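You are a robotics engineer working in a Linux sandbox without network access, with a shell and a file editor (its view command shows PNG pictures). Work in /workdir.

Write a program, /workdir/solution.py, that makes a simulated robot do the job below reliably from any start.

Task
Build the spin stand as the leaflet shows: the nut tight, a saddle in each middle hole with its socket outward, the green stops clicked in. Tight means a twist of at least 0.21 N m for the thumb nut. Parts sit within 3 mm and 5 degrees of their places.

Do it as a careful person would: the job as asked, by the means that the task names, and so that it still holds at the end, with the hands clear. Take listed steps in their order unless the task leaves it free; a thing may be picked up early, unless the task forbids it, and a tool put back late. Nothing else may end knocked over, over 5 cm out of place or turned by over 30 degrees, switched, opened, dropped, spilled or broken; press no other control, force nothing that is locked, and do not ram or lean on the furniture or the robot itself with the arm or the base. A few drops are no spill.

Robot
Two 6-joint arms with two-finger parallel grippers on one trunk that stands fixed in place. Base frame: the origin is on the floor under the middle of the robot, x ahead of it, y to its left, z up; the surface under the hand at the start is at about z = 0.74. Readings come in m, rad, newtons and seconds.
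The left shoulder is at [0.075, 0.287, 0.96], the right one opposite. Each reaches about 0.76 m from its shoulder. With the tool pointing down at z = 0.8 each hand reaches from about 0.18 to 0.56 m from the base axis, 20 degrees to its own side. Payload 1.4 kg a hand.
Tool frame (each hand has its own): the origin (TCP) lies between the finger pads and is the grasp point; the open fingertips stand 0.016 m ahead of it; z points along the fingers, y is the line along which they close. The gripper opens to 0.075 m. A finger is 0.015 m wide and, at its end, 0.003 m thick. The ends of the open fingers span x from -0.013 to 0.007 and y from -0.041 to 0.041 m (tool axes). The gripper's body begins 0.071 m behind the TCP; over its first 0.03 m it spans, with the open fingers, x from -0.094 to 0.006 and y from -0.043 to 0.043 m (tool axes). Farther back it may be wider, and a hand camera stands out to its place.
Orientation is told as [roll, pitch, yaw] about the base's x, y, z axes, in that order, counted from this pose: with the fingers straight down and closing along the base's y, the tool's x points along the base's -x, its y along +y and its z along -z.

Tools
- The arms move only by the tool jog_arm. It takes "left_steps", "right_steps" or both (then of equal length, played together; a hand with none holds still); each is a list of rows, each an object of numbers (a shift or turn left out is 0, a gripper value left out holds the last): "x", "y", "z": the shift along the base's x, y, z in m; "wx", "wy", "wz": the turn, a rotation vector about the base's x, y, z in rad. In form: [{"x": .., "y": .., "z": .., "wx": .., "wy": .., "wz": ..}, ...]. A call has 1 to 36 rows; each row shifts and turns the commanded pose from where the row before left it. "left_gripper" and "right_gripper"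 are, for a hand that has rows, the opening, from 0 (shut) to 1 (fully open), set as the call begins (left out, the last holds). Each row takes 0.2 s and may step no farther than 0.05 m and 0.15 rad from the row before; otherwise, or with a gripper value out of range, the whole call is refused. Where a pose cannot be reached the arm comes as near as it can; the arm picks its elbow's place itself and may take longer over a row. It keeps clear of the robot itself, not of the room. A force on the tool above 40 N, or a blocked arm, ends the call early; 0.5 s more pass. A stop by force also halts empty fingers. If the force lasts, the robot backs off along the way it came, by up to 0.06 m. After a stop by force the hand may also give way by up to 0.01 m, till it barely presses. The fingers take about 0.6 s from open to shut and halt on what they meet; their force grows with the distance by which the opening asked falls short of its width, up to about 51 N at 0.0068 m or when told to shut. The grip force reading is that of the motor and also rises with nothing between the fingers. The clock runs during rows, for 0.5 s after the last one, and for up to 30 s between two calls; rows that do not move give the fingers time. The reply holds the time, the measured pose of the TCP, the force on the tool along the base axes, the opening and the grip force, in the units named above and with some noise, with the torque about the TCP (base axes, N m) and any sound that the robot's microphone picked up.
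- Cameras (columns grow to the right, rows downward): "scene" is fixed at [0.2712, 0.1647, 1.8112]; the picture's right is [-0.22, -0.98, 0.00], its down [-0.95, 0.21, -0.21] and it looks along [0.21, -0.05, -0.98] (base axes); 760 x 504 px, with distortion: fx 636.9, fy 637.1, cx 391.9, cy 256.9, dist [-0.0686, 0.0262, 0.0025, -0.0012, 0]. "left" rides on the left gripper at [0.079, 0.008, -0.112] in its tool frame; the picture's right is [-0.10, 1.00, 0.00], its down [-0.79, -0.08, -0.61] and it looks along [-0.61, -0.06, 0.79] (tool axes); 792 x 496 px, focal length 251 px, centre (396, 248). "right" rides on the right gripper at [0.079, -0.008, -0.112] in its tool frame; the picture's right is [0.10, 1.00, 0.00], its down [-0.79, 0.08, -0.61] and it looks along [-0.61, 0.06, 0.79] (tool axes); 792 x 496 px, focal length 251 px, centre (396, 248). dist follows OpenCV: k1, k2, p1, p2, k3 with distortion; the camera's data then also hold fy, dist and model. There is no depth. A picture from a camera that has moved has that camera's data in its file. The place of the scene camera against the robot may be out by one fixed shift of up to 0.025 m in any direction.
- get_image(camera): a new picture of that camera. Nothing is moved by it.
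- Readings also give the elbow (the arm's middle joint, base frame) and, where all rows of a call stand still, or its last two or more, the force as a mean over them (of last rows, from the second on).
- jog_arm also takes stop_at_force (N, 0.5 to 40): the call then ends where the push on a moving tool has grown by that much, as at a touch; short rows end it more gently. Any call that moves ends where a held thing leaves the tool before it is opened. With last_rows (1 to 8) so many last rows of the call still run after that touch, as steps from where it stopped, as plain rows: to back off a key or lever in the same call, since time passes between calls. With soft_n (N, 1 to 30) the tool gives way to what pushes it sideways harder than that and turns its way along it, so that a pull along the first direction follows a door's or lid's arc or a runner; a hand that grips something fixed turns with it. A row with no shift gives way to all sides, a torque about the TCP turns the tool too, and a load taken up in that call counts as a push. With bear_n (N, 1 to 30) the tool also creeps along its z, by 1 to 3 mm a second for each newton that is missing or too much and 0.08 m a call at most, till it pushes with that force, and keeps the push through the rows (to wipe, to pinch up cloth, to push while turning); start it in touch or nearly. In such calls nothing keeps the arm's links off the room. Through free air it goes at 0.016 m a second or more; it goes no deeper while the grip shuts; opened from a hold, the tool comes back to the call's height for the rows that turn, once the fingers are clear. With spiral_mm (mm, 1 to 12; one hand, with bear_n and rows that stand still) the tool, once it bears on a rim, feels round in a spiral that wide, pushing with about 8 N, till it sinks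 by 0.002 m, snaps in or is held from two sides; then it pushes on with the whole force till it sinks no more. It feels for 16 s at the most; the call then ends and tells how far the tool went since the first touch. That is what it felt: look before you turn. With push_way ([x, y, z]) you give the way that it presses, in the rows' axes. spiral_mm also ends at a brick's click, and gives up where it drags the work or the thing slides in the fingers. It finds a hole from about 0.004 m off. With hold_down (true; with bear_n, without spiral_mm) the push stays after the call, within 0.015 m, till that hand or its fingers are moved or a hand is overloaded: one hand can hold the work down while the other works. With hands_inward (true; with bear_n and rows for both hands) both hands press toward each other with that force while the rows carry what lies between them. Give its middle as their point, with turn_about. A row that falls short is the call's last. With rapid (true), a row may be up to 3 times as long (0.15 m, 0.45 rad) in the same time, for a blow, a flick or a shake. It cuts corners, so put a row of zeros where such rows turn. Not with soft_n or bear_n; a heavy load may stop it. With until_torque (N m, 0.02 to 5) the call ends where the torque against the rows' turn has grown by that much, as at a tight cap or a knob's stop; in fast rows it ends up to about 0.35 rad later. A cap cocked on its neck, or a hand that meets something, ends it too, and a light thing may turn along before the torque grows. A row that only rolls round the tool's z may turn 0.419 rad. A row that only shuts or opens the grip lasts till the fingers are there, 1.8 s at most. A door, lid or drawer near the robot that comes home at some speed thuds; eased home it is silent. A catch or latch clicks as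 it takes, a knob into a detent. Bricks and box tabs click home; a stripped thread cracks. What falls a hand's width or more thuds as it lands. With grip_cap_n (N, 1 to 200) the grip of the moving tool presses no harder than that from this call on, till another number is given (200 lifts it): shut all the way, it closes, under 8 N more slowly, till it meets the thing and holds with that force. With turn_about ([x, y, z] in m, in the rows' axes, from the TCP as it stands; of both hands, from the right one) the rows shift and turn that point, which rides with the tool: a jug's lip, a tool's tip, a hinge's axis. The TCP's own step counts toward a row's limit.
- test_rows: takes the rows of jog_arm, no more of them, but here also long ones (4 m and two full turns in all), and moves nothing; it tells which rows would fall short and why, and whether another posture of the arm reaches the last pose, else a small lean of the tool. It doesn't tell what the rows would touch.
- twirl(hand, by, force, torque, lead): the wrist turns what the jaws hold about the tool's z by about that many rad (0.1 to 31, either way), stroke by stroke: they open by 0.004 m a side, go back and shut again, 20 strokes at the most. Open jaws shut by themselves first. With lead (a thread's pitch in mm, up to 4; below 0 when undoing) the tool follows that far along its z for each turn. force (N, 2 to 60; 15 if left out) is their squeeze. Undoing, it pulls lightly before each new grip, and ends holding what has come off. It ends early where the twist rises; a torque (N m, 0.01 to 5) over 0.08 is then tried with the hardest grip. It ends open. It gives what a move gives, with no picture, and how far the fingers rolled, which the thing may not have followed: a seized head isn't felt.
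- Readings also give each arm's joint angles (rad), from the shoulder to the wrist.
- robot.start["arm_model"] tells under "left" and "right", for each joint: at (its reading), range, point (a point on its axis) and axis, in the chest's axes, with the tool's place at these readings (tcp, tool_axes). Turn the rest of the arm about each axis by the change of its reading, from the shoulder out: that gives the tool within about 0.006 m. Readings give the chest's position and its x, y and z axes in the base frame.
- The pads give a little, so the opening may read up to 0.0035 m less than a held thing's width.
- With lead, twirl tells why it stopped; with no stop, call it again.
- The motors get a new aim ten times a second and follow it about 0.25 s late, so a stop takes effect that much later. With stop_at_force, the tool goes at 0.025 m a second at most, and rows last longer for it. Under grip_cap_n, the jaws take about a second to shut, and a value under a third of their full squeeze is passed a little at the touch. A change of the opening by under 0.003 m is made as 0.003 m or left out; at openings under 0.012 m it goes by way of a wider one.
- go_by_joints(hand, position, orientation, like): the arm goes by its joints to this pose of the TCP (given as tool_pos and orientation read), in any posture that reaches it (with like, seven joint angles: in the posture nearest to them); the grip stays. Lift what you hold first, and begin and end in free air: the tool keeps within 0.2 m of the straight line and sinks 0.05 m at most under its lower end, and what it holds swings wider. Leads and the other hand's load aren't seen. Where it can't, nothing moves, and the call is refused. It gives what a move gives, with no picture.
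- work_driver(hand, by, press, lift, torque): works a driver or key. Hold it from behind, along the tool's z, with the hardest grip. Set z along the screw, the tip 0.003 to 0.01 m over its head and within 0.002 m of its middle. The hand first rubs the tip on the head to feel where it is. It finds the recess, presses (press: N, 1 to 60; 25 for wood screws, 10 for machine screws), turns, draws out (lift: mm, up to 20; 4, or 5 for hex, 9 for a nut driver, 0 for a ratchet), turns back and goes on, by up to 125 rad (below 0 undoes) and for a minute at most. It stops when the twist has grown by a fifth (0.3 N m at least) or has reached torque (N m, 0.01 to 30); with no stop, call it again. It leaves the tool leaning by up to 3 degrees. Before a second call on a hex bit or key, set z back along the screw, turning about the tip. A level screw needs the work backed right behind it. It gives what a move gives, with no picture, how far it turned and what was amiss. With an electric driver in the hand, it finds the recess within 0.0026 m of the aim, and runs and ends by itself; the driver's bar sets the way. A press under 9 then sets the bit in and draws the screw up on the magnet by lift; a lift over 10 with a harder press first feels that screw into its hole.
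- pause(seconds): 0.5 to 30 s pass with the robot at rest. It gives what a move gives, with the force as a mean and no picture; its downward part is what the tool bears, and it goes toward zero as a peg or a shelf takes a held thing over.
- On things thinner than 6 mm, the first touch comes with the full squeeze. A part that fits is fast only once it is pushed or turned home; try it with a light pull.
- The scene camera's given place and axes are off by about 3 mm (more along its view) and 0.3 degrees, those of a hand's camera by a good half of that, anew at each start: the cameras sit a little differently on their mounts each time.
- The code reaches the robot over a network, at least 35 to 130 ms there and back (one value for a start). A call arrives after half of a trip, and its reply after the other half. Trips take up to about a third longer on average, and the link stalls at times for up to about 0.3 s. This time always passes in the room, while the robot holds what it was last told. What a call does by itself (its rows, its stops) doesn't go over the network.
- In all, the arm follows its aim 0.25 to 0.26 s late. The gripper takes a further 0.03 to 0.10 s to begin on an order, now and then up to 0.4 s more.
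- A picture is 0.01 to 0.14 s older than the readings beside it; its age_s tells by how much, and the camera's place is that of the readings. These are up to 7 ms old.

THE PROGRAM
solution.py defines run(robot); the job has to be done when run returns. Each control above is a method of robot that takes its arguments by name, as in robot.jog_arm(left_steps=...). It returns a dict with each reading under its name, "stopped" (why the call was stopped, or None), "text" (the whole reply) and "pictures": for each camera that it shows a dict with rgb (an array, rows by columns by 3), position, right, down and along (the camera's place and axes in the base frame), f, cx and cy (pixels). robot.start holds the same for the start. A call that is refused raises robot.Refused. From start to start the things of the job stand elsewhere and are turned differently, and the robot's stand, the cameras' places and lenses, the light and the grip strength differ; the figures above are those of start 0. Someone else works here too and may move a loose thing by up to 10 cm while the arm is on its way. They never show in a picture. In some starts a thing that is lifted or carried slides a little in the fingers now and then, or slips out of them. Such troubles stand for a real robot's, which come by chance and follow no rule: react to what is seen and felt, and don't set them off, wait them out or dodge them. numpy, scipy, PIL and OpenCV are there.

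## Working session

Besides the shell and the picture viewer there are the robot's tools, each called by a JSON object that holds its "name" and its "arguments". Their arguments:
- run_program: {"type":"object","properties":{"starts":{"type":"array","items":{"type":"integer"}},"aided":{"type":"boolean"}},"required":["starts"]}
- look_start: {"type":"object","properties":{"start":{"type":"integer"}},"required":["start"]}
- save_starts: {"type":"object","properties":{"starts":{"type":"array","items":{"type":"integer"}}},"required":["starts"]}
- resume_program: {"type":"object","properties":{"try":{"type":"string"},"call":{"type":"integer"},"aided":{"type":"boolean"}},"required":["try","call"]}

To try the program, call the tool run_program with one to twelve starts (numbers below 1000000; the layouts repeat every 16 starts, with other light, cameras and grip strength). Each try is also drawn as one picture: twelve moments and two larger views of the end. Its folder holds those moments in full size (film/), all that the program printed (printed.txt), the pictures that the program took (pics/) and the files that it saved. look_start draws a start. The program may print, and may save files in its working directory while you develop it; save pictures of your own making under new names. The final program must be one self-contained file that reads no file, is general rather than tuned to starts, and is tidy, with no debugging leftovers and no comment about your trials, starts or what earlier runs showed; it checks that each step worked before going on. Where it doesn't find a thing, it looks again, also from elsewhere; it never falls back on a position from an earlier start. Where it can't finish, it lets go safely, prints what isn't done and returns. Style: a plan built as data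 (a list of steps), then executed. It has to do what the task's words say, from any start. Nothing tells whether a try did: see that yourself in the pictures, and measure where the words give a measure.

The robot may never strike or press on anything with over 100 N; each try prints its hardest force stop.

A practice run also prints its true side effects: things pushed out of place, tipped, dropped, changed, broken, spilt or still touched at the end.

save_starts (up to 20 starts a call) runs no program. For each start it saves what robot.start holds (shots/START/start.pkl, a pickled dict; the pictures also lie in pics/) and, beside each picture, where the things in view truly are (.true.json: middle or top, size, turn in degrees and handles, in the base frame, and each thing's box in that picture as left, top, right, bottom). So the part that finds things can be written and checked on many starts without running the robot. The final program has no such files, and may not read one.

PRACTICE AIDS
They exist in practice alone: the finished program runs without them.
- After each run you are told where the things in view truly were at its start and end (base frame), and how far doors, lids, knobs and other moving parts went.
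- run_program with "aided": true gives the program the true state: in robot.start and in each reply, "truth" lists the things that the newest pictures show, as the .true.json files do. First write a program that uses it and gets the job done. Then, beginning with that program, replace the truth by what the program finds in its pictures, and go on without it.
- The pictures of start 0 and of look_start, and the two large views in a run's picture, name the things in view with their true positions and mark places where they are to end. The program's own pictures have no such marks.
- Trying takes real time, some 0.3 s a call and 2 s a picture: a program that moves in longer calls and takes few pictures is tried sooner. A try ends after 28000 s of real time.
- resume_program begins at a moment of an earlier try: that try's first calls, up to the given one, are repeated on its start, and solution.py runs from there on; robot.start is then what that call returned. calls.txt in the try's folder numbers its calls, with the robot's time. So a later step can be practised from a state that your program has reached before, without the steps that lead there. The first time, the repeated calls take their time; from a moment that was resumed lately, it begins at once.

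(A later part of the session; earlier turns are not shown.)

```bash
cd /workdir; cat src/h_hand.py src/f_seats.py src/g_search.py
```

```text
# ---------------------------------------------------------------- one arm

ROW_KEYS = ("x", "y", "z", "wx", "wy", "wz")
FULL_OPENING = 0.075
RUN_UP = np.array([0.006, 0.01, 0.01, 0.025, 0.025, 0.025])
STIFFNESS = np.array([200, 200, 200, 10, 10, 10])
SLOW = 0.1


def paced(side, path, speed):
    """Joint aims, one for each row, along a path of joint angles, starting and ending gently."""
    path = np.asarray(path)
    fine = np.concatenate([np.linspace(a, b, 10, endpoint=False) for a, b in zip(path, path[1:])] + [path[-1:]])
    poses = forward(side, fine)
    steps = step_between(poses[:-1], poses[1:])
    effort = np.max([length(steps[:, :3]) / 0.045, length(steps[:, 3:]) / 0.135,
                     np.abs(np.diff(fine, axis=0)).max(-1) / 0.16], 0) / speed
    way = np.r_[0, np.cumsum(effort + 1e-9)]
    for count in itertools.count(1):
        rates = np.minimum(np.minimum(np.arange(1, count + 1), np.arange(count, 0, -1)) / 3, 1)
        if rates.sum() >= way[-1]:
            marks = np.cumsum(rates) / rates.sum() * way[-1]
            return np.stack([np.interp(marks, way, column) for column in fine.T], -1)


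class Hand:
    """An arm with its gripper and camera. Poses are true ones, in the frame of the map.

    aim is where the joints should come to rest, on average, if nothing is in the tool's way.
    """

    def __init__(self, robot, side):
        self.robot, self.side, self.outward = robot, side, 1 if side == "left" else -1
        self.read(robot.start)
        self.errors = ArmErrors(side, inverse(read_tool(robot.start, side)) @ View(robot.start["pictures"][side]).told)
        self.aim = self.joints
        self.load = self.held = self.width = None
        self.heard, self.setbacks = "", []
        self.parked = self.busy = False

    def read(self, reply):
        self.reply = reply
        self.joints = solve_joints(self.side, read_tool(reply, self.side))
        self.opening = reply[self.side + "_opening"]
        self.force = np.array(reply.get(self.side + "_mean force", reply[self.side + "_force"]))
        self.twist = reply[self.side + "_torque"][2]

    @property
    def tool(self):
        return self.errors.tool(self.joints)

    @property
    def aimed(self):
        return self.errors.tool(self.aim)

    @property
    def lost_load(self):
        return self.load is not None and self.opening < self.width - 8 * MM

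    @property
    def held_up(self):
        """How far above its aim the tool has come to rest."""
        return (self.tool - self.aimed)[2, 3]

    def room(self, tools):
        return joint_room(self.side, self.errors.joints(tools))

    def joints_for(self, tool):
        return within_range(self.side, self.errors.joints(tool))

    def play(self, aims, opening=None, **stops):
        """Sends joint aims as rows. Tells whether they ended early, as the stops allow."""
        grip = {} if opening is None else {self.side + "_gripper": float(np.clip(opening / FULL_OPENING, 0, 1))}
        poses = forward(self.side, np.vstack([self.aim, aims]))
        rows = [dict(zip(ROW_KEYS, map(float, step))) for step in step_between(poses[:-1], poses[1:])]
        self.parked = False
        for first in range(0, len(rows), 36):
            self.read(self.robot.jog_arm(**{self.side + "_steps": rows[first:first + 36]}, **grip, **stops))
            self.heard += self.reply.get("heard") or ""
            if self.reply["stopped"] or "out of reach" in self.reply["text"]:
                self.aim = self.joints
                if stops and self.reply["stopped"]:
                    return True
                raise Trouble(f"the {self.side} arm fell short: {self.reply['stopped'] or 'out of reach'}")
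        self.aim = np.array(aims[-1])
        if self.lost_load:
            raise Trouble(f"the {self.load.kind.name} slipped out of the fingers")
        return False

    def set_opening(self, opening):
        self.play([self.aim], opening)

    def follow(self, path, speed, opening=None):
        self.play(paced(self.side, [self.aim, *path], speed), opening)

    def glide_to(self, tool, speed=SLOW):
        """Moves the aim along a straight line."""
        step = step_between(self.aimed, tool)
        count = int(length(step[:3]) / (10 * MM)) + 1
        self.follow(self.joints_for(nudged(self.aimed, np.outer(np.arange(1, count + 1) / count, step))), speed)

    def rise(self, height):
        goal = shifted(self.aimed, height * (Z if self.load else way_up(self.aimed)))
        self.glide_to(goal, 3 * SLOW)
        if not self.load and length((self.tool - self.aimed)[:3, 3]) > 8 * MM:
            self.learn_aim(1.0)
            self.glide_to(goal, 3 * SLOW)

    def sink_to(self, tool):
        """Comes down onto a pose after a short run-up, so that friction always acts alike."""
        goal = self.joints_for(tool)
        rise = self.joints_for(shifted(tool, 10 * MM * Z)) - goal
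        start = within_range(self.side, goal + np.where(rise < -0.002, -1, 1) * np.maximum(np.abs(rise), RUN_UP))
        self.play(np.vstack([paced(self.side, [self.aim, start], 3 * SLOW), start, paced(self.side, [start, goal], SLOW)]))

    def press(self, tools, force):
        """Pushes down at a pose or along poses. The soft joints are aimed past them by as much as the force will bend them."""
        path = [joints - force * jacobian(self.side, joints)[2] / STIFFNESS for joints in np.atleast_2d(self.joints_for(tools))]
        path = np.clip(path, JOINT_RANGE[:, 0] + 0.03, JOINT_RANGE[:, 1] - 0.03)
        self.play(np.vstack([paced(self.side, [self.aim, *path], 2 * SLOW), path[-1]]))

    def feel_down(self):
        """Lets a held thing that bears on a rim find its hole, and pushes it on lightly. A stop then slackens the arm."""
        if not self.play([self.aim] * 2, bear_n=4, spiral_mm=4, push_way=[0, 0, -1]):
            self.aim = self.joints
            self.play(self.joints_for(shifted(self.tool, np.outer(np.arange(1, 7), -2 * MM * Z))), stop_at_force=1.5)

    def learn_aim(self, share):
        """Takes in where the joints have come to rest in free air."""
        if self.force[2] > 9 and self.held_up > 3 * MM:
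            raise Trouble(f"the {self.side} hand has come down on something")
        self.aim = self.aim + share * (self.joints - self.aim)

    def picture(self):
        """A new view, in which the hand's own gripper is masked."""
        view = View(self.robot.get_image(camera=self.side)["pictures"][self.side], self.side)
        self.joints = self.errors.joints_of(view)
        view.gripper = gripper_shape(self.opening)
        tool = view.told @ inverse(self.errors.eye)
        for solid in view.gripper.solids:
            corners = np.clip(view.pixels(carry(tool, solid.corners)), -3000, 3000).astype(np.int32)
            cv2.fillConvexPoly(view.hidden, cv2.convexHull(corners), 1)
        view.hidden = cv2.dilate(view.hidden, np.ones((5, 5), np.uint8))
        return view

    def find_eye(self, views):
        """Finds how the camera truly sits on the gripper, from the fingers in its views."""
        steps = []
        for view in views:
            own = view.unmasked()
            own.pose = self.errors.told_eye
            fit = fit_shape([own], view.gripper, np.eye(4), spread(2 * MM, 0.002))
            steps.append(step_between(np.eye(4), fit.frame))
        self.errors.eye = inverse(nudged(np.eye(4), np.median(steps, 0))) @ self.errors.told_eye


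@dataclass
class Seat:
    """Where a kind belongs: at one of some poses on a carrier. It engages from travel above them.

    drop is how far above them it may be let go; below zero, how much room the fingers need to spare.
    """
    kind: Kind
    carriers: tuple
    poses: np.ndarray
    travel: float
    drop: float = 6.5 * MM
    clicks: bool = False

    def holds(self, step):
        """Whether a thing that is this step off one of the poses is in the seat, or has only to be clicked in."""
        return length(step[:2]) < 3.5 * MM and abs(step[2]) < (9 if self.clicks else 3) * MM and length(step[3:]) < 0.13


def any_yaw(x, height, degrees=10):
    return flat_pose(np.array([x, 0, height]) * MM, np.array(steps_of(degrees, 360)))


LOWER_RING_SEAT = Seat(RING, (BASE,), any_yaw(0, 30), 54 * MM)
CAGE_SEAT = Seat(CAGE, (BASE,), any_yaw(0, 34), 48 * MM)
UPPER_RING_SEAT = Seat(RING, (BASE,), any_yaw(0, 40), 44 * MM)
HUB_SEAT = Seat(HUB, (BASE,), any_yaw(0, 44), 40 * MM)
SILVER_SEAT = Seat(SILVER_ARM, (HUB,), any_yaw(0, 50, 90), 27 * MM, 9.5 * MM)
BLACK_SEAT = Seat(BLACK_ARM, (SILVER_ARM,), any_yaw(0, 0, 90)[1::2], 22 * MM, 9.5 * MM)
DISC_SEAT = Seat(DISC, (HUB,), any_yaw(0, 60), 17 * MM)
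NUT_SEAT = Seat(NUT, (HUB,), any_yaw(0, 71.5), 5.5 * MM)
SADDLE_SEAT = Seat(SADDLE, (SILVER_ARM, BLACK_ARM),
                   flat_pose(np.array([[100, 0, 10 - SADDLE_LEG], [-100, 0, 10 - SADDLE_LEG]]) * MM, np.array([0, np.pi])),
                   SADDLE_LEG * MM)
PEG_SEAT = Seat(PEG, (SADDLE,), any_yaw(13, 10.5), 8.2 * MM, -1.5 * MM, clicks=True)
SEATS = (LOWER_RING_SEAT, CAGE_SEAT, UPPER_RING_SEAT, HUB_SEAT, SILVER_SEAT, BLACK_SEAT, DISC_SEAT, NUT_SEAT, SADDLE_SEAT,
         PEG_SEAT)
ON_TABLE = Seat(None, (), None, 10 * MM)


# ---------------------------------------------------------------- finding things on the table

GOOD_FIT = 0.3
SURE_FIT = 0.39
CELL = 2 * MM
CORNER = np.array([0.19, -0.76])
CELLS = (340, 760)


def colour_map(views, colour, height):
    """Seen from above, how much the plane at this height has a colour, over all the views."""
    grid = np.stack(np.meshgrid(*(np.arange(1.5, count, 4) for count in CELLS), indexing="ij"), -1) * CELL + CORNER
    points = np.concatenate([grid, np.full(grid.shape[:2] + (1,), height)], -1)
    total, weights = np.zeros((2,) + CELLS, np.float32)
    for view in views:
        rays = points - view.place
        sharpness = (-rays[..., 2] * view.focal[0] / length(rays) ** 2 / 1000) ** 2 * (rays @ view.pose[:3, 2] > 0.04)
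        pixels = cv2.resize(view.pixels(points).astype(np.float32), CELLS[::-1])
        weight = cv2.resize(sharpness.astype(np.float32), CELLS[::-1]) * cv2.remap(
            (view.hidden == 0).astype(np.uint8), pixels, None, cv2.INTER_NEAREST)
        seen = weight > 0.01
        rgb = cv2.remap(view.rgb, pixels, None, cv2.INTER_LINEAR)[seen].astype(np.float32)
        total[seen] += weight[seen] * likeness(rgb, view.table_tone, np.array(COLOURS[colour]))
        weights += weight
    return total / (weights + 0.03)


def stencil(outlines):
    """Weights that add up what lies within convex outlines and take off what lies round them."""
    half = int(max(np.abs(outline).max() for outline in outlines) / CELL) + 6
    inside = np.zeros((2 * half + 1, 2 * half + 1), np.uint8)
    for outline in outlines:
        corners = np.rint((outline[:, ::-1] / CELL + half) * 16).astype(np.int32)
        cv2.fillConvexPoly(inside, cv2.convexHull(corners), 1, shift=4)
    near, far = (cv2.dilate(inside, cv2.getStructuringElement(cv2.MORPH_ELLIPSE, (size, size))) for size in (3, 11))
    return (inside / inside.sum() - (far - near) / (far - near).sum()).astype(np.float32)


def likely_frames(views, kind, lying):
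    """Poses at which patches of the kind's colour and footprint lie, with their scores."""
    pieces = [carry(lying, solid.corners) for solid in kind.shape.solids if solid.colour == kind.colour]
    height = np.max([piece[:, 2].max() - min(0.3 * np.ptp(piece[:, 2]), 8 * MM) for piece in pieces])
    if kind is LEAFLET:
        pieces, height = [np.minimum(pieces[0], (0.03, 1, 0))], 0
    colours = colour_map(views, kind.colour, TABLE + height)
    best, yaws = np.zeros((2,) + CELLS, np.float32)
    for yaw in kind.yaws:
        weights = stencil([carry(flat_pose((0, 0, 0), yaw), piece)[:, :2] for piece in pieces])
        score = cv2.filter2D(colours, -1, weights, borderType=cv2.BORDER_REPLICATE)
        yaws[score > best], best = yaw, np.maximum(best, score)
    peaks = np.argwhere((best >= cv2.dilate(best, np.ones((13, 13), np.uint8))) & (best > 0.08))
    return [(best[tuple(peak)], flat_pose(np.r_[peak * CELL + CORNER, TABLE], yaws[tuple(peak)]) @ lying)
            for peak in peaks]


def best_views(views, shape, frame, count=3):
    """The views that show most of a shape, and largest."""
    points = carry(frame, shape.edges[::max(1, len(shape.edges) // 40), 0])

    def worth(view):
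        ahead = (points - view.place) @ view.pose[:3, 2] > 0.03
        return (view.shows(view.pixels(points)) * ahead * view.focal[0] / length(points - view.place)).mean()

    return sorted(views, key=worth, reverse=True)[:count]


def lying_doubt(kind, frame, shift, spin, slack=NO_SLACK):
    """The covariance of a thing that may have slid and turned on the table about its middle."""
    return spread((shift, shift, slack[0]), (*slack[1:], 0 if kind.round else spin),
                  frame[:3, :3] @ kind.shape.middle, turn(yaw_of(frame) * Z))


def fit_lying(views, kind, frame, others, shift, spin, favour=1.0, slack=NO_SLACK):
    """The fit of a thing that lies near frame, or near the twin of that pose if that is better by favour."""
    starts = [frame] + ([frame @ kind.twin] if kind.twin is not None else [])
    fits = [fit_shape(views, kind.shape, start, lying_doubt(kind, start, shift, spin, slack), others) for start in starts]
    return fits[-1] if fits[-1].quality > favour * fits[0].quality else fits[0]


def overlap(kind, frame, others):
    """Whether a thing at frame would lie inside one of the others, or just under it."""
    points = carry(frame, kind.shape.inside(kind.colour)) + np.multiply.outer((0, 6 * MM, 12 * MM), Z)[:, None]
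    return any((shape.distance(where, points) < 0).any(0).mean() > 0.3 for shape, where in others)


def find_jig(views, base):
    """The jig, which stands round the base, turned to where the wood is."""
    frames = flat_pose(base[:3, 3], np.array(steps_of(2, 360)))
    cells = (carry(frames, JIG.shape.inside("wood"))[..., :2] - CORNER) / CELL
    wood = cv2.remap(colour_map(views, "wood", TABLE + 8 * MM), cells[..., ::-1].astype(np.float32), None, cv2.INTER_LINEAR)
    frame = frames[wood.sum(-1).argmax()]
    return fit_shape(best_views(views, JIG.shape, frame, 4), JIG.shape, frame, spread((MM, MM, 0.2 * MM), (0, 0, 0.03)))


def search(views, kind, count, others, hints=(), table=None):
    """Up to count things of a kind that aren't among the others, which are (shape, frame) pairs.

    hints are poses to be tried besides those that the colours suggest on the table.
    """
    guesses = [(score, frame) for lying in kind.poses for score, frame in likely_frames(views, kind, lying)
               if not overlap(kind, frame, others) and (table is None or table.distance(frame[:3, 3]) < 20 * MM)]
    guesses = sorted(guesses, key=lambda guess: -guess[0])[:(count + 2) * len(kind.poses)]
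    guesses = [guess for guess in guesses if guess[0] > 0.3 * guesses[0][0]]
    fits = []
    for score, frame in guesses + [(None, frame) for frame in hints if not overlap(kind, frame, others)]:
        chosen, favour, aloft = best_views(views, kind.shape, frame, 4), 1.0 if score else 1.15, frame[2, 3] > STAND_LEVEL
        spin = 0.2 if len(kind.yaws) == 1 or aloft else kind.yaws[1] - kind.yaws[0]
        slack = (4 * MM, 0.06, 0.06) if aloft else kind.slack if kind is LEAFLET or frame[2, 3] > TABLE + 2 * MM else NO_SLACK
        fit = fit_lying(chosen, kind, frame, others, 25 * MM if kind is LEAFLET else 3 * MM, spin, favour, slack)
        fit = fit_lying(chosen, kind, fit.frame, others, 1.5 * MM, spin / 2, favour, np.divide(slack, 2))
        if fit.quality > (SURE_FIT if aloft else GOOD_FIT):
            fits.append((fit.quality * favour * min(score or 1, 0.5) ** 0.3 * (1.05 if slack is NO_SLACK else 1), fit))
    found = []
    for _, fit in sorted(fits, key=lambda pair: -pair[0]):
        if len(found) < count and not overlap(kind, fit.frame, others + [(kind.shape, old.frame) for old in found]):
            found.append(fit)
    return found
```

```bash
cd /workdir; cat dev/harness.py dev/sh.sh dev/ov.py; cat src/f_parts.py
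```

```text
"""Development only: runs lib with tracing, checkpoints and resuming."""
import os,sys; sys.path.insert(0,'/workdir/dev')
from rec import *
import lib,traceback,functools,io,json
from lib import *
np.set_printoptions(precision=1,suppress=True,linewidth=200,floatmode='fixed')
KINDS={k.name:k for k in (BASE,JIG,LEAFLET)+PARTS}
class P(pickle.Pickler):
    def persistent_id(s,o):
        if isinstance(o,Kind): return ('k',o.name)
        if isinstance(o,Rec): return ('r',)
class U(pickle.Unpickler):
    robot=None
    def persistent_load(s,p): return KINDS[p[1]] if p[0]=='k' else s.robot
def save(B,name):
    for h in B.hands: h.reply=strip(h.reply)
    with open(name,'wb') as f: P(f).dump(B)
def load(name,robot=None):
    u=U(open(name,'rb')); u.robot=robot; return u.load()
G={'depth':0,'rec':None,'out':None,'pics':0}
def say(*a):
    if G['out']: print(f"{G['rec'].n:4d}"+' '*G['depth'],*a,file=G['out'],flush=True)
def describe(T):
    z=T[:3,2]; y=T[:3,1]; yaw=np.arctan2(-y[0],y[1]); h=np.array([np.cos(yaw),np.sin(yaw),0])
    return f'{(T[:3,3]-TABLE*Z)*1e3} y{yaw/DEG:.0f} l{np.arctan2(z@h,-z[2])/DEG:.0f} r{np.arcsin(y[2])/DEG:.0f}'
def st(s): return f'{s[:3]*1e3}mm {s[3:]/DEG}deg'
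def brief(a):
    if isinstance(a,Hand): return a.side
    if isinstance(a,Thing): return f'{a.kind.name}@{((a.place-TABLE*Z)*1e3).round().astype(int)}'
    if isinstance(a,Seat): return a.kind.name
    if isinstance(a,Move): return f'[{a.hand.side} {brief(a.thing)} {describe(a.tool)} open{a.opening*1e3:.0f} turn{a.turn/DEG:.0f} c{a.cost:.1f}]' if a.hand else '[none]'
    if isinstance(a,np.ndarray): return describe(a) if a.shape==(4,4) else st(a) if a.shape==(6,) else str(a*1e3) if a.shape==(3,) else f'arr{a.shape}'
    if isinstance(a,(float,np.floating)): return f'{a:.4g}'
    if isinstance(a,(bool,np.bool_,int,str)): return str(a)
    return '.'
def trace(cls,name,result=True):
    f=getattr(cls,name)
    @functools.wraps(f)
    def g(s,*a,**k):
        say(name,*[brief(x) for x in a]); G['depth']+=1
        try:
            r=f(s,*a,**k)
            if result and r is not None: say('->',brief(r))
            return r
        except Trouble as e:
            if not hasattr(e,'said'): say('SURPRISE' if isinstance(e,Surprise) else 'TROUBLE',e); e.said=1
            raise
        finally: G['depth']-=1
    setattr(cls,name,g)
def install():
    names={id(k.shape):k.name for k in KINDS.values()}
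    f0=lib.fit_shape
    def fit(views,shape,frame,doubt,others=()):
        r=f0(views,shape,frame,doubt,others)
        if len(views)>1 and sys._getframe(2).f_code.co_namein('offset_of','trial_'): say(f'  fit review {names[id(shape)]} q{r.quality:.2f} n{r.points} d{st(step_between(frame,r.frame))}')
        if len(views)==1 and hasattr(views[0],'call') and id(shape) in names and not G.get('quiet'):
            who=sys._getframe(1).f_code.co_name
            say(f'  fit {who} {names[id(shape)]} q{r.quality:.2f} n{r.points} d{st(step_between(frame,r.frame))}')
            G['rec'].note(kind=names[id(shape)],call=views[0].call,start=frame,frame=r.frame,quality=r.quality,who=who,doubt=doubt)
        return r
    lib.fit_shape=fit
    l0=Observer.look
    def look(s,hand):
        v=l0(s,hand); v.call=G['rec'].n
        say(f'look {hand.side} hits {v.hits}/{len(v.marks)} sd{np.sqrt(np.trace(v.doubt[:3,:3]))*1e3:.2f} tool {describe(v.tool)} vs model {(v.tool-hand.tool)[:3,3]*1e3}')
        G['rec'].note(view=v.call,pose=v.pose,tool=v.tool,tone=v.table_tone,opening=hand.opening,held=hand.held if hand.load else None,load=hand.load.kind.name if hand.load else None,
                      things=[(t.kind.name,t.frame,t.mounted) for t in s.world.things if t is not hand.load],side=hand.side)
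        return v
    Observer.look=look
    p0=Hand.play
    def play(s,aims,opening=None,**k):
        try: return p0(s,aims,opening,**k)
        finally:
            say(f'  {sys._getframe(2).f_code.co_name}.{sys._getframe(1).f_code.co_name} {s.side[0]} rows{len(aims)} trail{(s.tool-s.aimed)[:3,3]*1e3} F{s.force} Tz{s.reply[s.side+"_torque"][2]:.2f} open{s.opening*1e3:.1f}',
                *[f'{k}={v}' for k,v in s.reply.items() if k in('stopped','heard') and v])
    Hand.play=play
    for cls in (Observer,Builder):
        for n,f in list(vars(cls).items()):
            if callable(f) and not n.startswith('_') and n not in QUIET: trace(cls,n)
    s0=lib.search
    def search(views,kind,count,others,hints=(),table=None):
        r=s0(views,kind,count,others,hints,table); say('search',kind.name,count,*[f'{brief(Thing(kind,f.frame))} q{f.quality:.2f}' for f in r]); return r
    lib.search=search
QUIET=('fill','travel','fit_mounted','look','in_front','fit_held','refit_held','refit_carrier','refit_lying','park','scene','find_loose_things')
def begin(robot,resume=None):
    rec=Rec(robot); G['rec']=rec; G['out']=open('trace.txt','w'); install()
    if resume: B=load(f'/workdir/runs/{resume[0]}/state_{resume[1]}.pkl',rec); rec.n=B.call
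    else: B=Builder(rec)
    return B
def checkpoint(B,name):
    B.call=G['rec'].n; save(B,f'state_{name}.pkl'); say(f'=== state {name} at call {B.call} cpu {time.process_time():.0f}')
class Enough(BaseException): pass
def drive(B,first=0,last=99,troubles=99):
    """The plan with checkpoints; the first round begins at step first."""
    S={'first':first,'n':0}
    m0=Builder.mount
    def mount(s,seat): m0(s,seat); checkpoint(s,f'm{len(s.world.rotor)}')
    Builder.mount=mount
    def wrap_step(i,name,skill):
        def f(b,*a):
            if i<S['first']: return
            S['first']=0
            if i>last: raise Enough
            n=G['rec'].n; say('=== step',i,name)
            try: getattr(b,skill.__name__)(*a)
            except Exception as e:
                if not isinstance(e,Trouble): say('ERROR',traceback.format_exc()[-900:])
                S['n']+=1; checkpoint(b,f't{S["n"]}')
                if S['n']>=troubles: print('stop at trouble',e); raise Enough
                raise
            if G['rec'].n>n and skill.__name__ in ('survey','make_room','tighten'): checkpoint(b,f'{skill.__name__}{S["n"]}')
        return f
    try: carry_out(B,[(name,wrap_step(i,name,skill),*a) for i,(name,skill,*a) in enumerate(PLAN)])
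    except Enough: pass
def guarded(B,f):
    try: f()
    except Exception: say(traceback.format_exc()[-700:] if not isinstance(sys.exc_info()[1],Trouble) else ''); print(traceback.format_exc()[-200:]); checkpoint(B,'error')
#!/bin/bash
# sh.sh RUN FIRST LAST : a compact trace between two call numbers
awk -v a=$2 -v b=$3 '($1+0)>=a && ($1+0)<=b' /workdir/runs/$1/trace.txt | awk '/fit refit_carrier/{c++; if(c%2==1 && $0!~/ base /)next} /fit fit_held/{n++; if(n%2==0 && !full)next} {print}' full=$4 | sed -e 's/  */ /g' -e 's/ vs model.*//' -e 's/look \(left\|right\) hits/lk/' -e 's/fit fit_held/H/' -e 's/fit refit_carrier/C/' -e 's/fit fit_lying/L/' -e 's/\[ /[/g' -e 's/ Tz[-0-9.]*//' -e 's/align.sink_to/sink/' -e 's/glide_to.follow/glide/' | cut -c1-150
"""ov.py run call[:nth] ... : overlays of the fits made in those pictures"""
from tools import *
from rec import *
import argparse
KINDS={k.name:k for k in (BASE,JIG,LEAFLET)+PARTS}
def views(run):
    L=read_log(run); V={}; F={}
    for e in L:
        if e[1]=='get_image': V[e[0]]=e
    N={e[2]['view']:e[2] for e in L if e[1]=='note' and 'view' in e[2]}
    for e in L:
        if e[1]=='note' and 'kind' in e[2]: F.setdefault(e[2]['call'],[]).append(e[2])
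    return V,N,F
def getview(run,V,N,c):
    n=N[c]; v=View(picture(run,V[c]),n['side']); v.pose=n['pose']; v.tool=n['tool']; v.table_tone=n['tone']; v.gripper=gripper_shape(n['opening']); return v
if __name__=='__main__':
    a=argparse.ArgumentParser(); a.add_argument('run'); a.add_argument('calls',nargs='+'); a.add_argument('-c',type=int,default=3); a.add_argument('-s',type=int,default=380); a.add_argument('-p',type=int,default=14); a.add_argument('-n',action='store_true'); a=a.parse_args()
    V,N,F=views(a.run); ims=[]
    for c in a.calls:
        c,*k=c.split(':'); c=int(c); v=getview(a.run,V,N,c)
        if k==['f']: im=cv2.resize(v.rgb[::-1,::-1,::-1],None,fx=a.s/792,fy=a.s/792,interpolation=cv2.INTER_AREA)
        elif k==['c']: im=cv2.resize((255*(v.rgb[::-1,::-1,::-1][90:330,276:516]/255.)**0.7).astype(np.uint8),(a.s,a.s),interpolation=cv2.INTER_CUBIC)
        else:
            f=F[c][int(k[0]) if k else -1]; S=KINDS[f['kind']].shape
            im=overlay(v,[(S,f['frame'])],size=a.s,pad=a.p,others=[(v.gripper,v.tool)] if not a.n else [(Shape([box(None,(-1,1),(-50,50),(-50,50))]),v.pose@pose((0,0,.01),turn(Y*np.pi/2)))],gam=0.7)
        im=np.ascontiguousarray(im); cv2.putText(im,str(c),(3,14),0,0.5,(0,255,255),1); ims.append(im)
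    mont(ims,'/workdir/tmp/o.png',a.c)
# ---------------------------------------------------------------- the gripper (tool frame, mm)

PAD = np.array([1.0, 0, 9.5]) * MM
FINGER_END = [(7.2, 0, 13.2), (7.2, 2.15, 13.2), (5.7, 0, 14.7), (5.7, 2, 14.7), (-3.3, 0, 14.7), (-3.3, 2, 14.7),
              (-7.7, 0, 12.4), (-7.7, 2, 12.4)]
FINGER_WAIST = [(7.2, 0.7, -13.1), (7.2, 6.9, -13.1), (-29.3, 0.7, -13.1), (-29.3, 3.7, -13.1)]
FINGER_ROOT = [(7.2, 24.35, -55), (7.2, 3, -55), (-42.5, 1.9, -29.4), (-42.5, 5, -29.4), (-64.5, 3, -55),
               (-64.5, 10, -55)]


def gripper_shape(opening):
    """The gripper as its own camera sees it; only the fingers' outer edges are fitted."""
    fingers = [Solid((np.array(piece + FINGER_WAIST) * MM + Y * opening / 2) * (1, side, 1), "black")
               for piece in (FINGER_END, FINGER_ROOT) for side in (-1, 1)]
    wide = opening / 2 / MM + 26
    shape = Shape(fingers + [box(None, (-92, 9), (-wide, wide), (-72, -54)), box(None, (-94, 6), (-46, 46), (-102, -70)),
                             Solid(np.vstack([circle(32, z, 8, (-44, 0)) for z in (-150, -100)]))])
    x, y, z = shape.edges[:, :2].mean(1).T / MM
    keep = (z > -50) & (x > -45) & ~((x > 6) & (z < 8) & (np.abs(y) - opening / 2 / MM < 2.8))
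    shape.edges, shape.ranges = shape.edges[keep], shape.ranges[keep]
    return shape


def gripper_bulk(opening):
    """The gripper with its camera and wrist, as the other hand's obstacle."""
    return Shape(gripper_shape(opening).solids + [box(None, (-20, 104), (-24, 24), (-138, -100)),
                                                  box(None, (-88, 0), (-44, 44), (-250, -140))])


def finger_balls():
    """Balls (x, y, z, radius) that cover a finger, with more to spare away from its end."""
    balls = [(x, y, z, 0) for x, z in ((7, 14.5), (5.5, 16), (1, 16), (-3.3, 16), (-8, 13.5)) for y in (0, 2.8)]
    for z, count in ((9, 4), (4, 5), (-2, 6), (-9, 6), (-17, 6), (-27, 6), (-38, 6), (-50, 6)):
        back = np.interp(z, (-55, 13), (-65, -8))
        radius = np.interp(z, (-55, -13, 13), (9, 4, 1.5))
        for x in np.linspace(7.5 - radius / 2, back + radius / 2, count):
            balls.append((x, radius, z, radius))
            if z < -20 and x > -20:
                balls.append((x, np.interp(z, (-55, -13), (18, 4)), z, radius))
    return np.array(balls)


FINGER_BALLS = finger_balls()
BODY_BALLS = np.array([(x, y, -80, 23) for x in (-78, -54, -30, -5) for y in (-30, -10, 10, 30)]
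                      + [(-44, 0, z, 40) for z in (-110, -140, -170)] + [(10, 0, -122, 12), (35, 0, -122, 12),
                                                                        (60, 0, -122, 12), (86, -6, -121, 21),
                                                                        (86, 6, -121, 21)])
SLIDE_BALLS = np.array([(x, 16, -64, 16) for x in (-82, -62, -42, -22, -2)])


def gripper_balls(opening, chosen=slice(None)):
    """Middles and radii of the balls that cover the gripper, at one or several openings."""
    moving = np.vstack([FINGER_BALLS, SLIDE_BALLS])
    balls = np.vstack([moving, moving * (1, -1, 1, 1), BODY_BALLS]) * MM
    ways = np.repeat([Y / 2, -Y / 2, 0 * Y], [len(moving), len(moving), len(BODY_BALLS)], 0)
    return balls[chosen, :3] + np.multiply.outer(opening, ways[chosen]), balls[chosen, 3]


# ---------------------------------------------------------------- the parts

NO_SLACK = (0.3 * MM, 0.002, 0.002)
STAND_LEVEL = TABLE + 26 * MM


@dataclass(eq=False)
class Kind:
    """A kind of part.

    poses: how it may lie over a point of the table; yaws: the turns that look different;
    twin: a pose of nearly the same outline; slack: its freedom in height, roll and pitch as it lies.
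    """
    name: str
    colour: str
    shape: Shape
    count: int = 1
    poses: tuple = (np.eye(4),)
    yaws: tuple = (0.0,)
    twin: np.ndarray = None
    slack: tuple = NO_SLACK

    @property
    def round(self):
        return len(self.yaws) == 1 and self.twin is None


def washer(colour, radius, top, bore, bottom=0.0, sides=32):
    return Shape([lathe(colour, (radius, bottom), (radius, top), sides=sides)], [hole(colour, bore, top)])


def hub_shape():
    arc = [(27.8 * np.cos(angle), 27.8 * np.sin(angle)) for angle in np.linspace(24.8, 65.2, 5) * DEG]
    lug = np.array([(x, y, z) for x, y in arc + [(11.65, 11.65)] for z in (50, 56.2)]
                   + [(max(x, 13.25), max(y, 13.25), 57.8) for x, y in arc + [(0, 0)]]) * MM
    return Shape([lathe("red", (17.6, 0), (17.6, 44)), lathe("red", (27.8, 44), (27.8, 50)),
                  lathe("steel", (3.9, 50), (3.9, 76), (2.9, 77), sides=16)]
                 + [Solid(lug * (x, y, 1), "red") for x in (-1, 1) for y in (-1, 1)])


def arm_shape(colour, bridge):
    """An arm whose notch leaves a bridge between these heights."""
    return Shape([box(colour, (11.7 * end, 150 * end), (-11, 11), (0, 10)) for end in (-1, 1)]
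                 + [box(colour, (-11.7, 11.7), (-11, 11), bridge)],
                 [hole(colour, 4.2, bridge[1])]
                 + [hole(colour, 3.7, 10, (x * end, 0)) for x in (70, 100, 130) for end in (-1, 1)])


POSTS = tuple(itertools.product((25, 95), (-125, -195)))


def jig_shape():
    """The tray, the rack and the arms' rests, which are screwed down round the base."""
    solids = [box("wood", (5, 115), (-215, -105), (0, 8)), box("wood", (-57, 127), (-280, -244), (0, 12))]
    solids += [Solid(np.vstack([circle(radius, z, 8, post) for z in heights]))
               for post in POSTS for radius, heights in ((12, (8, 18)), (4, (18, 23)))]
    for side in (-1, 1):
        solids.append(box("wood", (162, 178), (59 * side, 277 * side), (0, 4)))
        solids += [box("wood", (150, 190), (y * side - 6, y * side + 6), (0, 12)) for y in (53, 283)]
    return Shape(solids)


def raised(height):
    return pose(Z * height * MM)


def steps_of(degrees, span):
    return tuple(np.arange(0, span, degrees) * DEG)


HALF_TURN = flat_pose((0, 0, 0), np.pi)
ON_TRAY = (raised(18), raised(0))
ON_RESTS = dict(poses=(raised(10), raised(0)), yaws=steps_of(3, 180), slack=(4 * MM, 0.002, 0.04))
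SADDLE_LEG = 9.5
STOP_TOP = 29.3 * MM

BASE = Kind("base", "blue", Shape([
    lathe("blue", (73.5, 0), (74.66, 2.55), (74.66, 14.5), (73.06, 16.1), (30, 19), sides=64),
    lathe("blue", (30, 19), (20, 28)), lathe("blue", (20, 28), (20, 30)), lathe("steel", (6, 30), (6, 82.5), (4.4, 84.1), sides=20)]))
JIG = Kind("jig", "wood", jig_shape())
LEAFLET = Kind("leaflet", "white", Shape([
    Solid(np.array([(x + thick, y, z) for x, z in ((0, 3), (160, 266)) for y in (-210, 210) for thick in (0, 2)]) * MM, "white"),
    Solid(np.array([(x, y, z) for x, z in ((3, 0), (3, 3), (210, 0), (163, 262)) for y in (-208, 208)]) * MM)]),
    yaws=tuple(np.arange(-30, 31, 4) * DEG), slack=(1 * MM, 0.002, 0.01))
RING = Kind("bearing ring", "steel", washer("steel", 17.6, 4.5, 6.4), 2, ON_TRAY)
CAGE = Kind("ball cage", "brass", Shape([lathe("brass", (18.1, 2), (18.1, 4)), lathe(None, (13, 0), (13, 2), sides=8)],
                                        [hole("brass", 6.4, 4)]), 1, ON_TRAY)
DISC = Kind("clamp disc", "white", washer("white", 20, 3.8, 4.2), 1, ON_TRAY)
HUB = Kind("red hub", "red", hub_shape(), twin=flat_pose((0, 0, 0), 45 * DEG))
SILVER_ARM = Kind("silver arm", "steel", arm_shape("steel", (0, 5)), **ON_RESTS)
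BLACK_ARM = Kind("black arm", "black", arm_shape("black", (5, 10)), **ON_RESTS)
NUT = Kind("thumb nut", "black", washer("black", 15.5, 12.5, 4.1))
SADDLE = Kind("saddle", "yellow", Shape(
    [box("yellow", (-21.85, 21.85), (-15.9, 15.9), (SADDLE_LEG, 18.7))]
    + [box("yellow", (-21.85, 21.85), (11.7 * side, 15.9 * side), (0, SADDLE_LEG)) for side in (-1, 1)],
    [hole("yellow", 3.9, 18.7, (13, 0))]), 4, yaws=steps_of(10, 180), twin=HALF_TURN)
PEG = Kind("green stop", "green", Shape([lathe("green", (7.9, 8.2), (7.9, 29.3), sides=20),
                                         lathe("steel", (2.2, 0), (3.55, 1.4), (3.55, 8.2), sides=16)]), 4,
           (pose((-18.75 * MM, 0, 7.9 * MM), turn(Y * np.pi / 2)),), steps_of(15, 180),
           pose((0, 0, 37.5 * MM), turn(Y * np.pi)))
PARTS = (HUB, SILVER_ARM, BLACK_ARM, SADDLE, PEG, DISC, RING, CAGE, NUT)


@dataclass(eq=False)
class Thing:
    """A thing at its pose. A mounted one is fast once it is screwed tight or clicked in."""
    kind: Kind
    frame: np.ndarray
    mounted: bool = False
    fast: bool = False
    detours: float = 0.0

    @property
    def place(self):
        return self.frame[:3, 3]

    @property
    def middle(self):
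        return carry(self.frame, self.kind.shape.middle)

    @property
    def aloft(self):
        return self.place[2] > STAND_LEVEL
```

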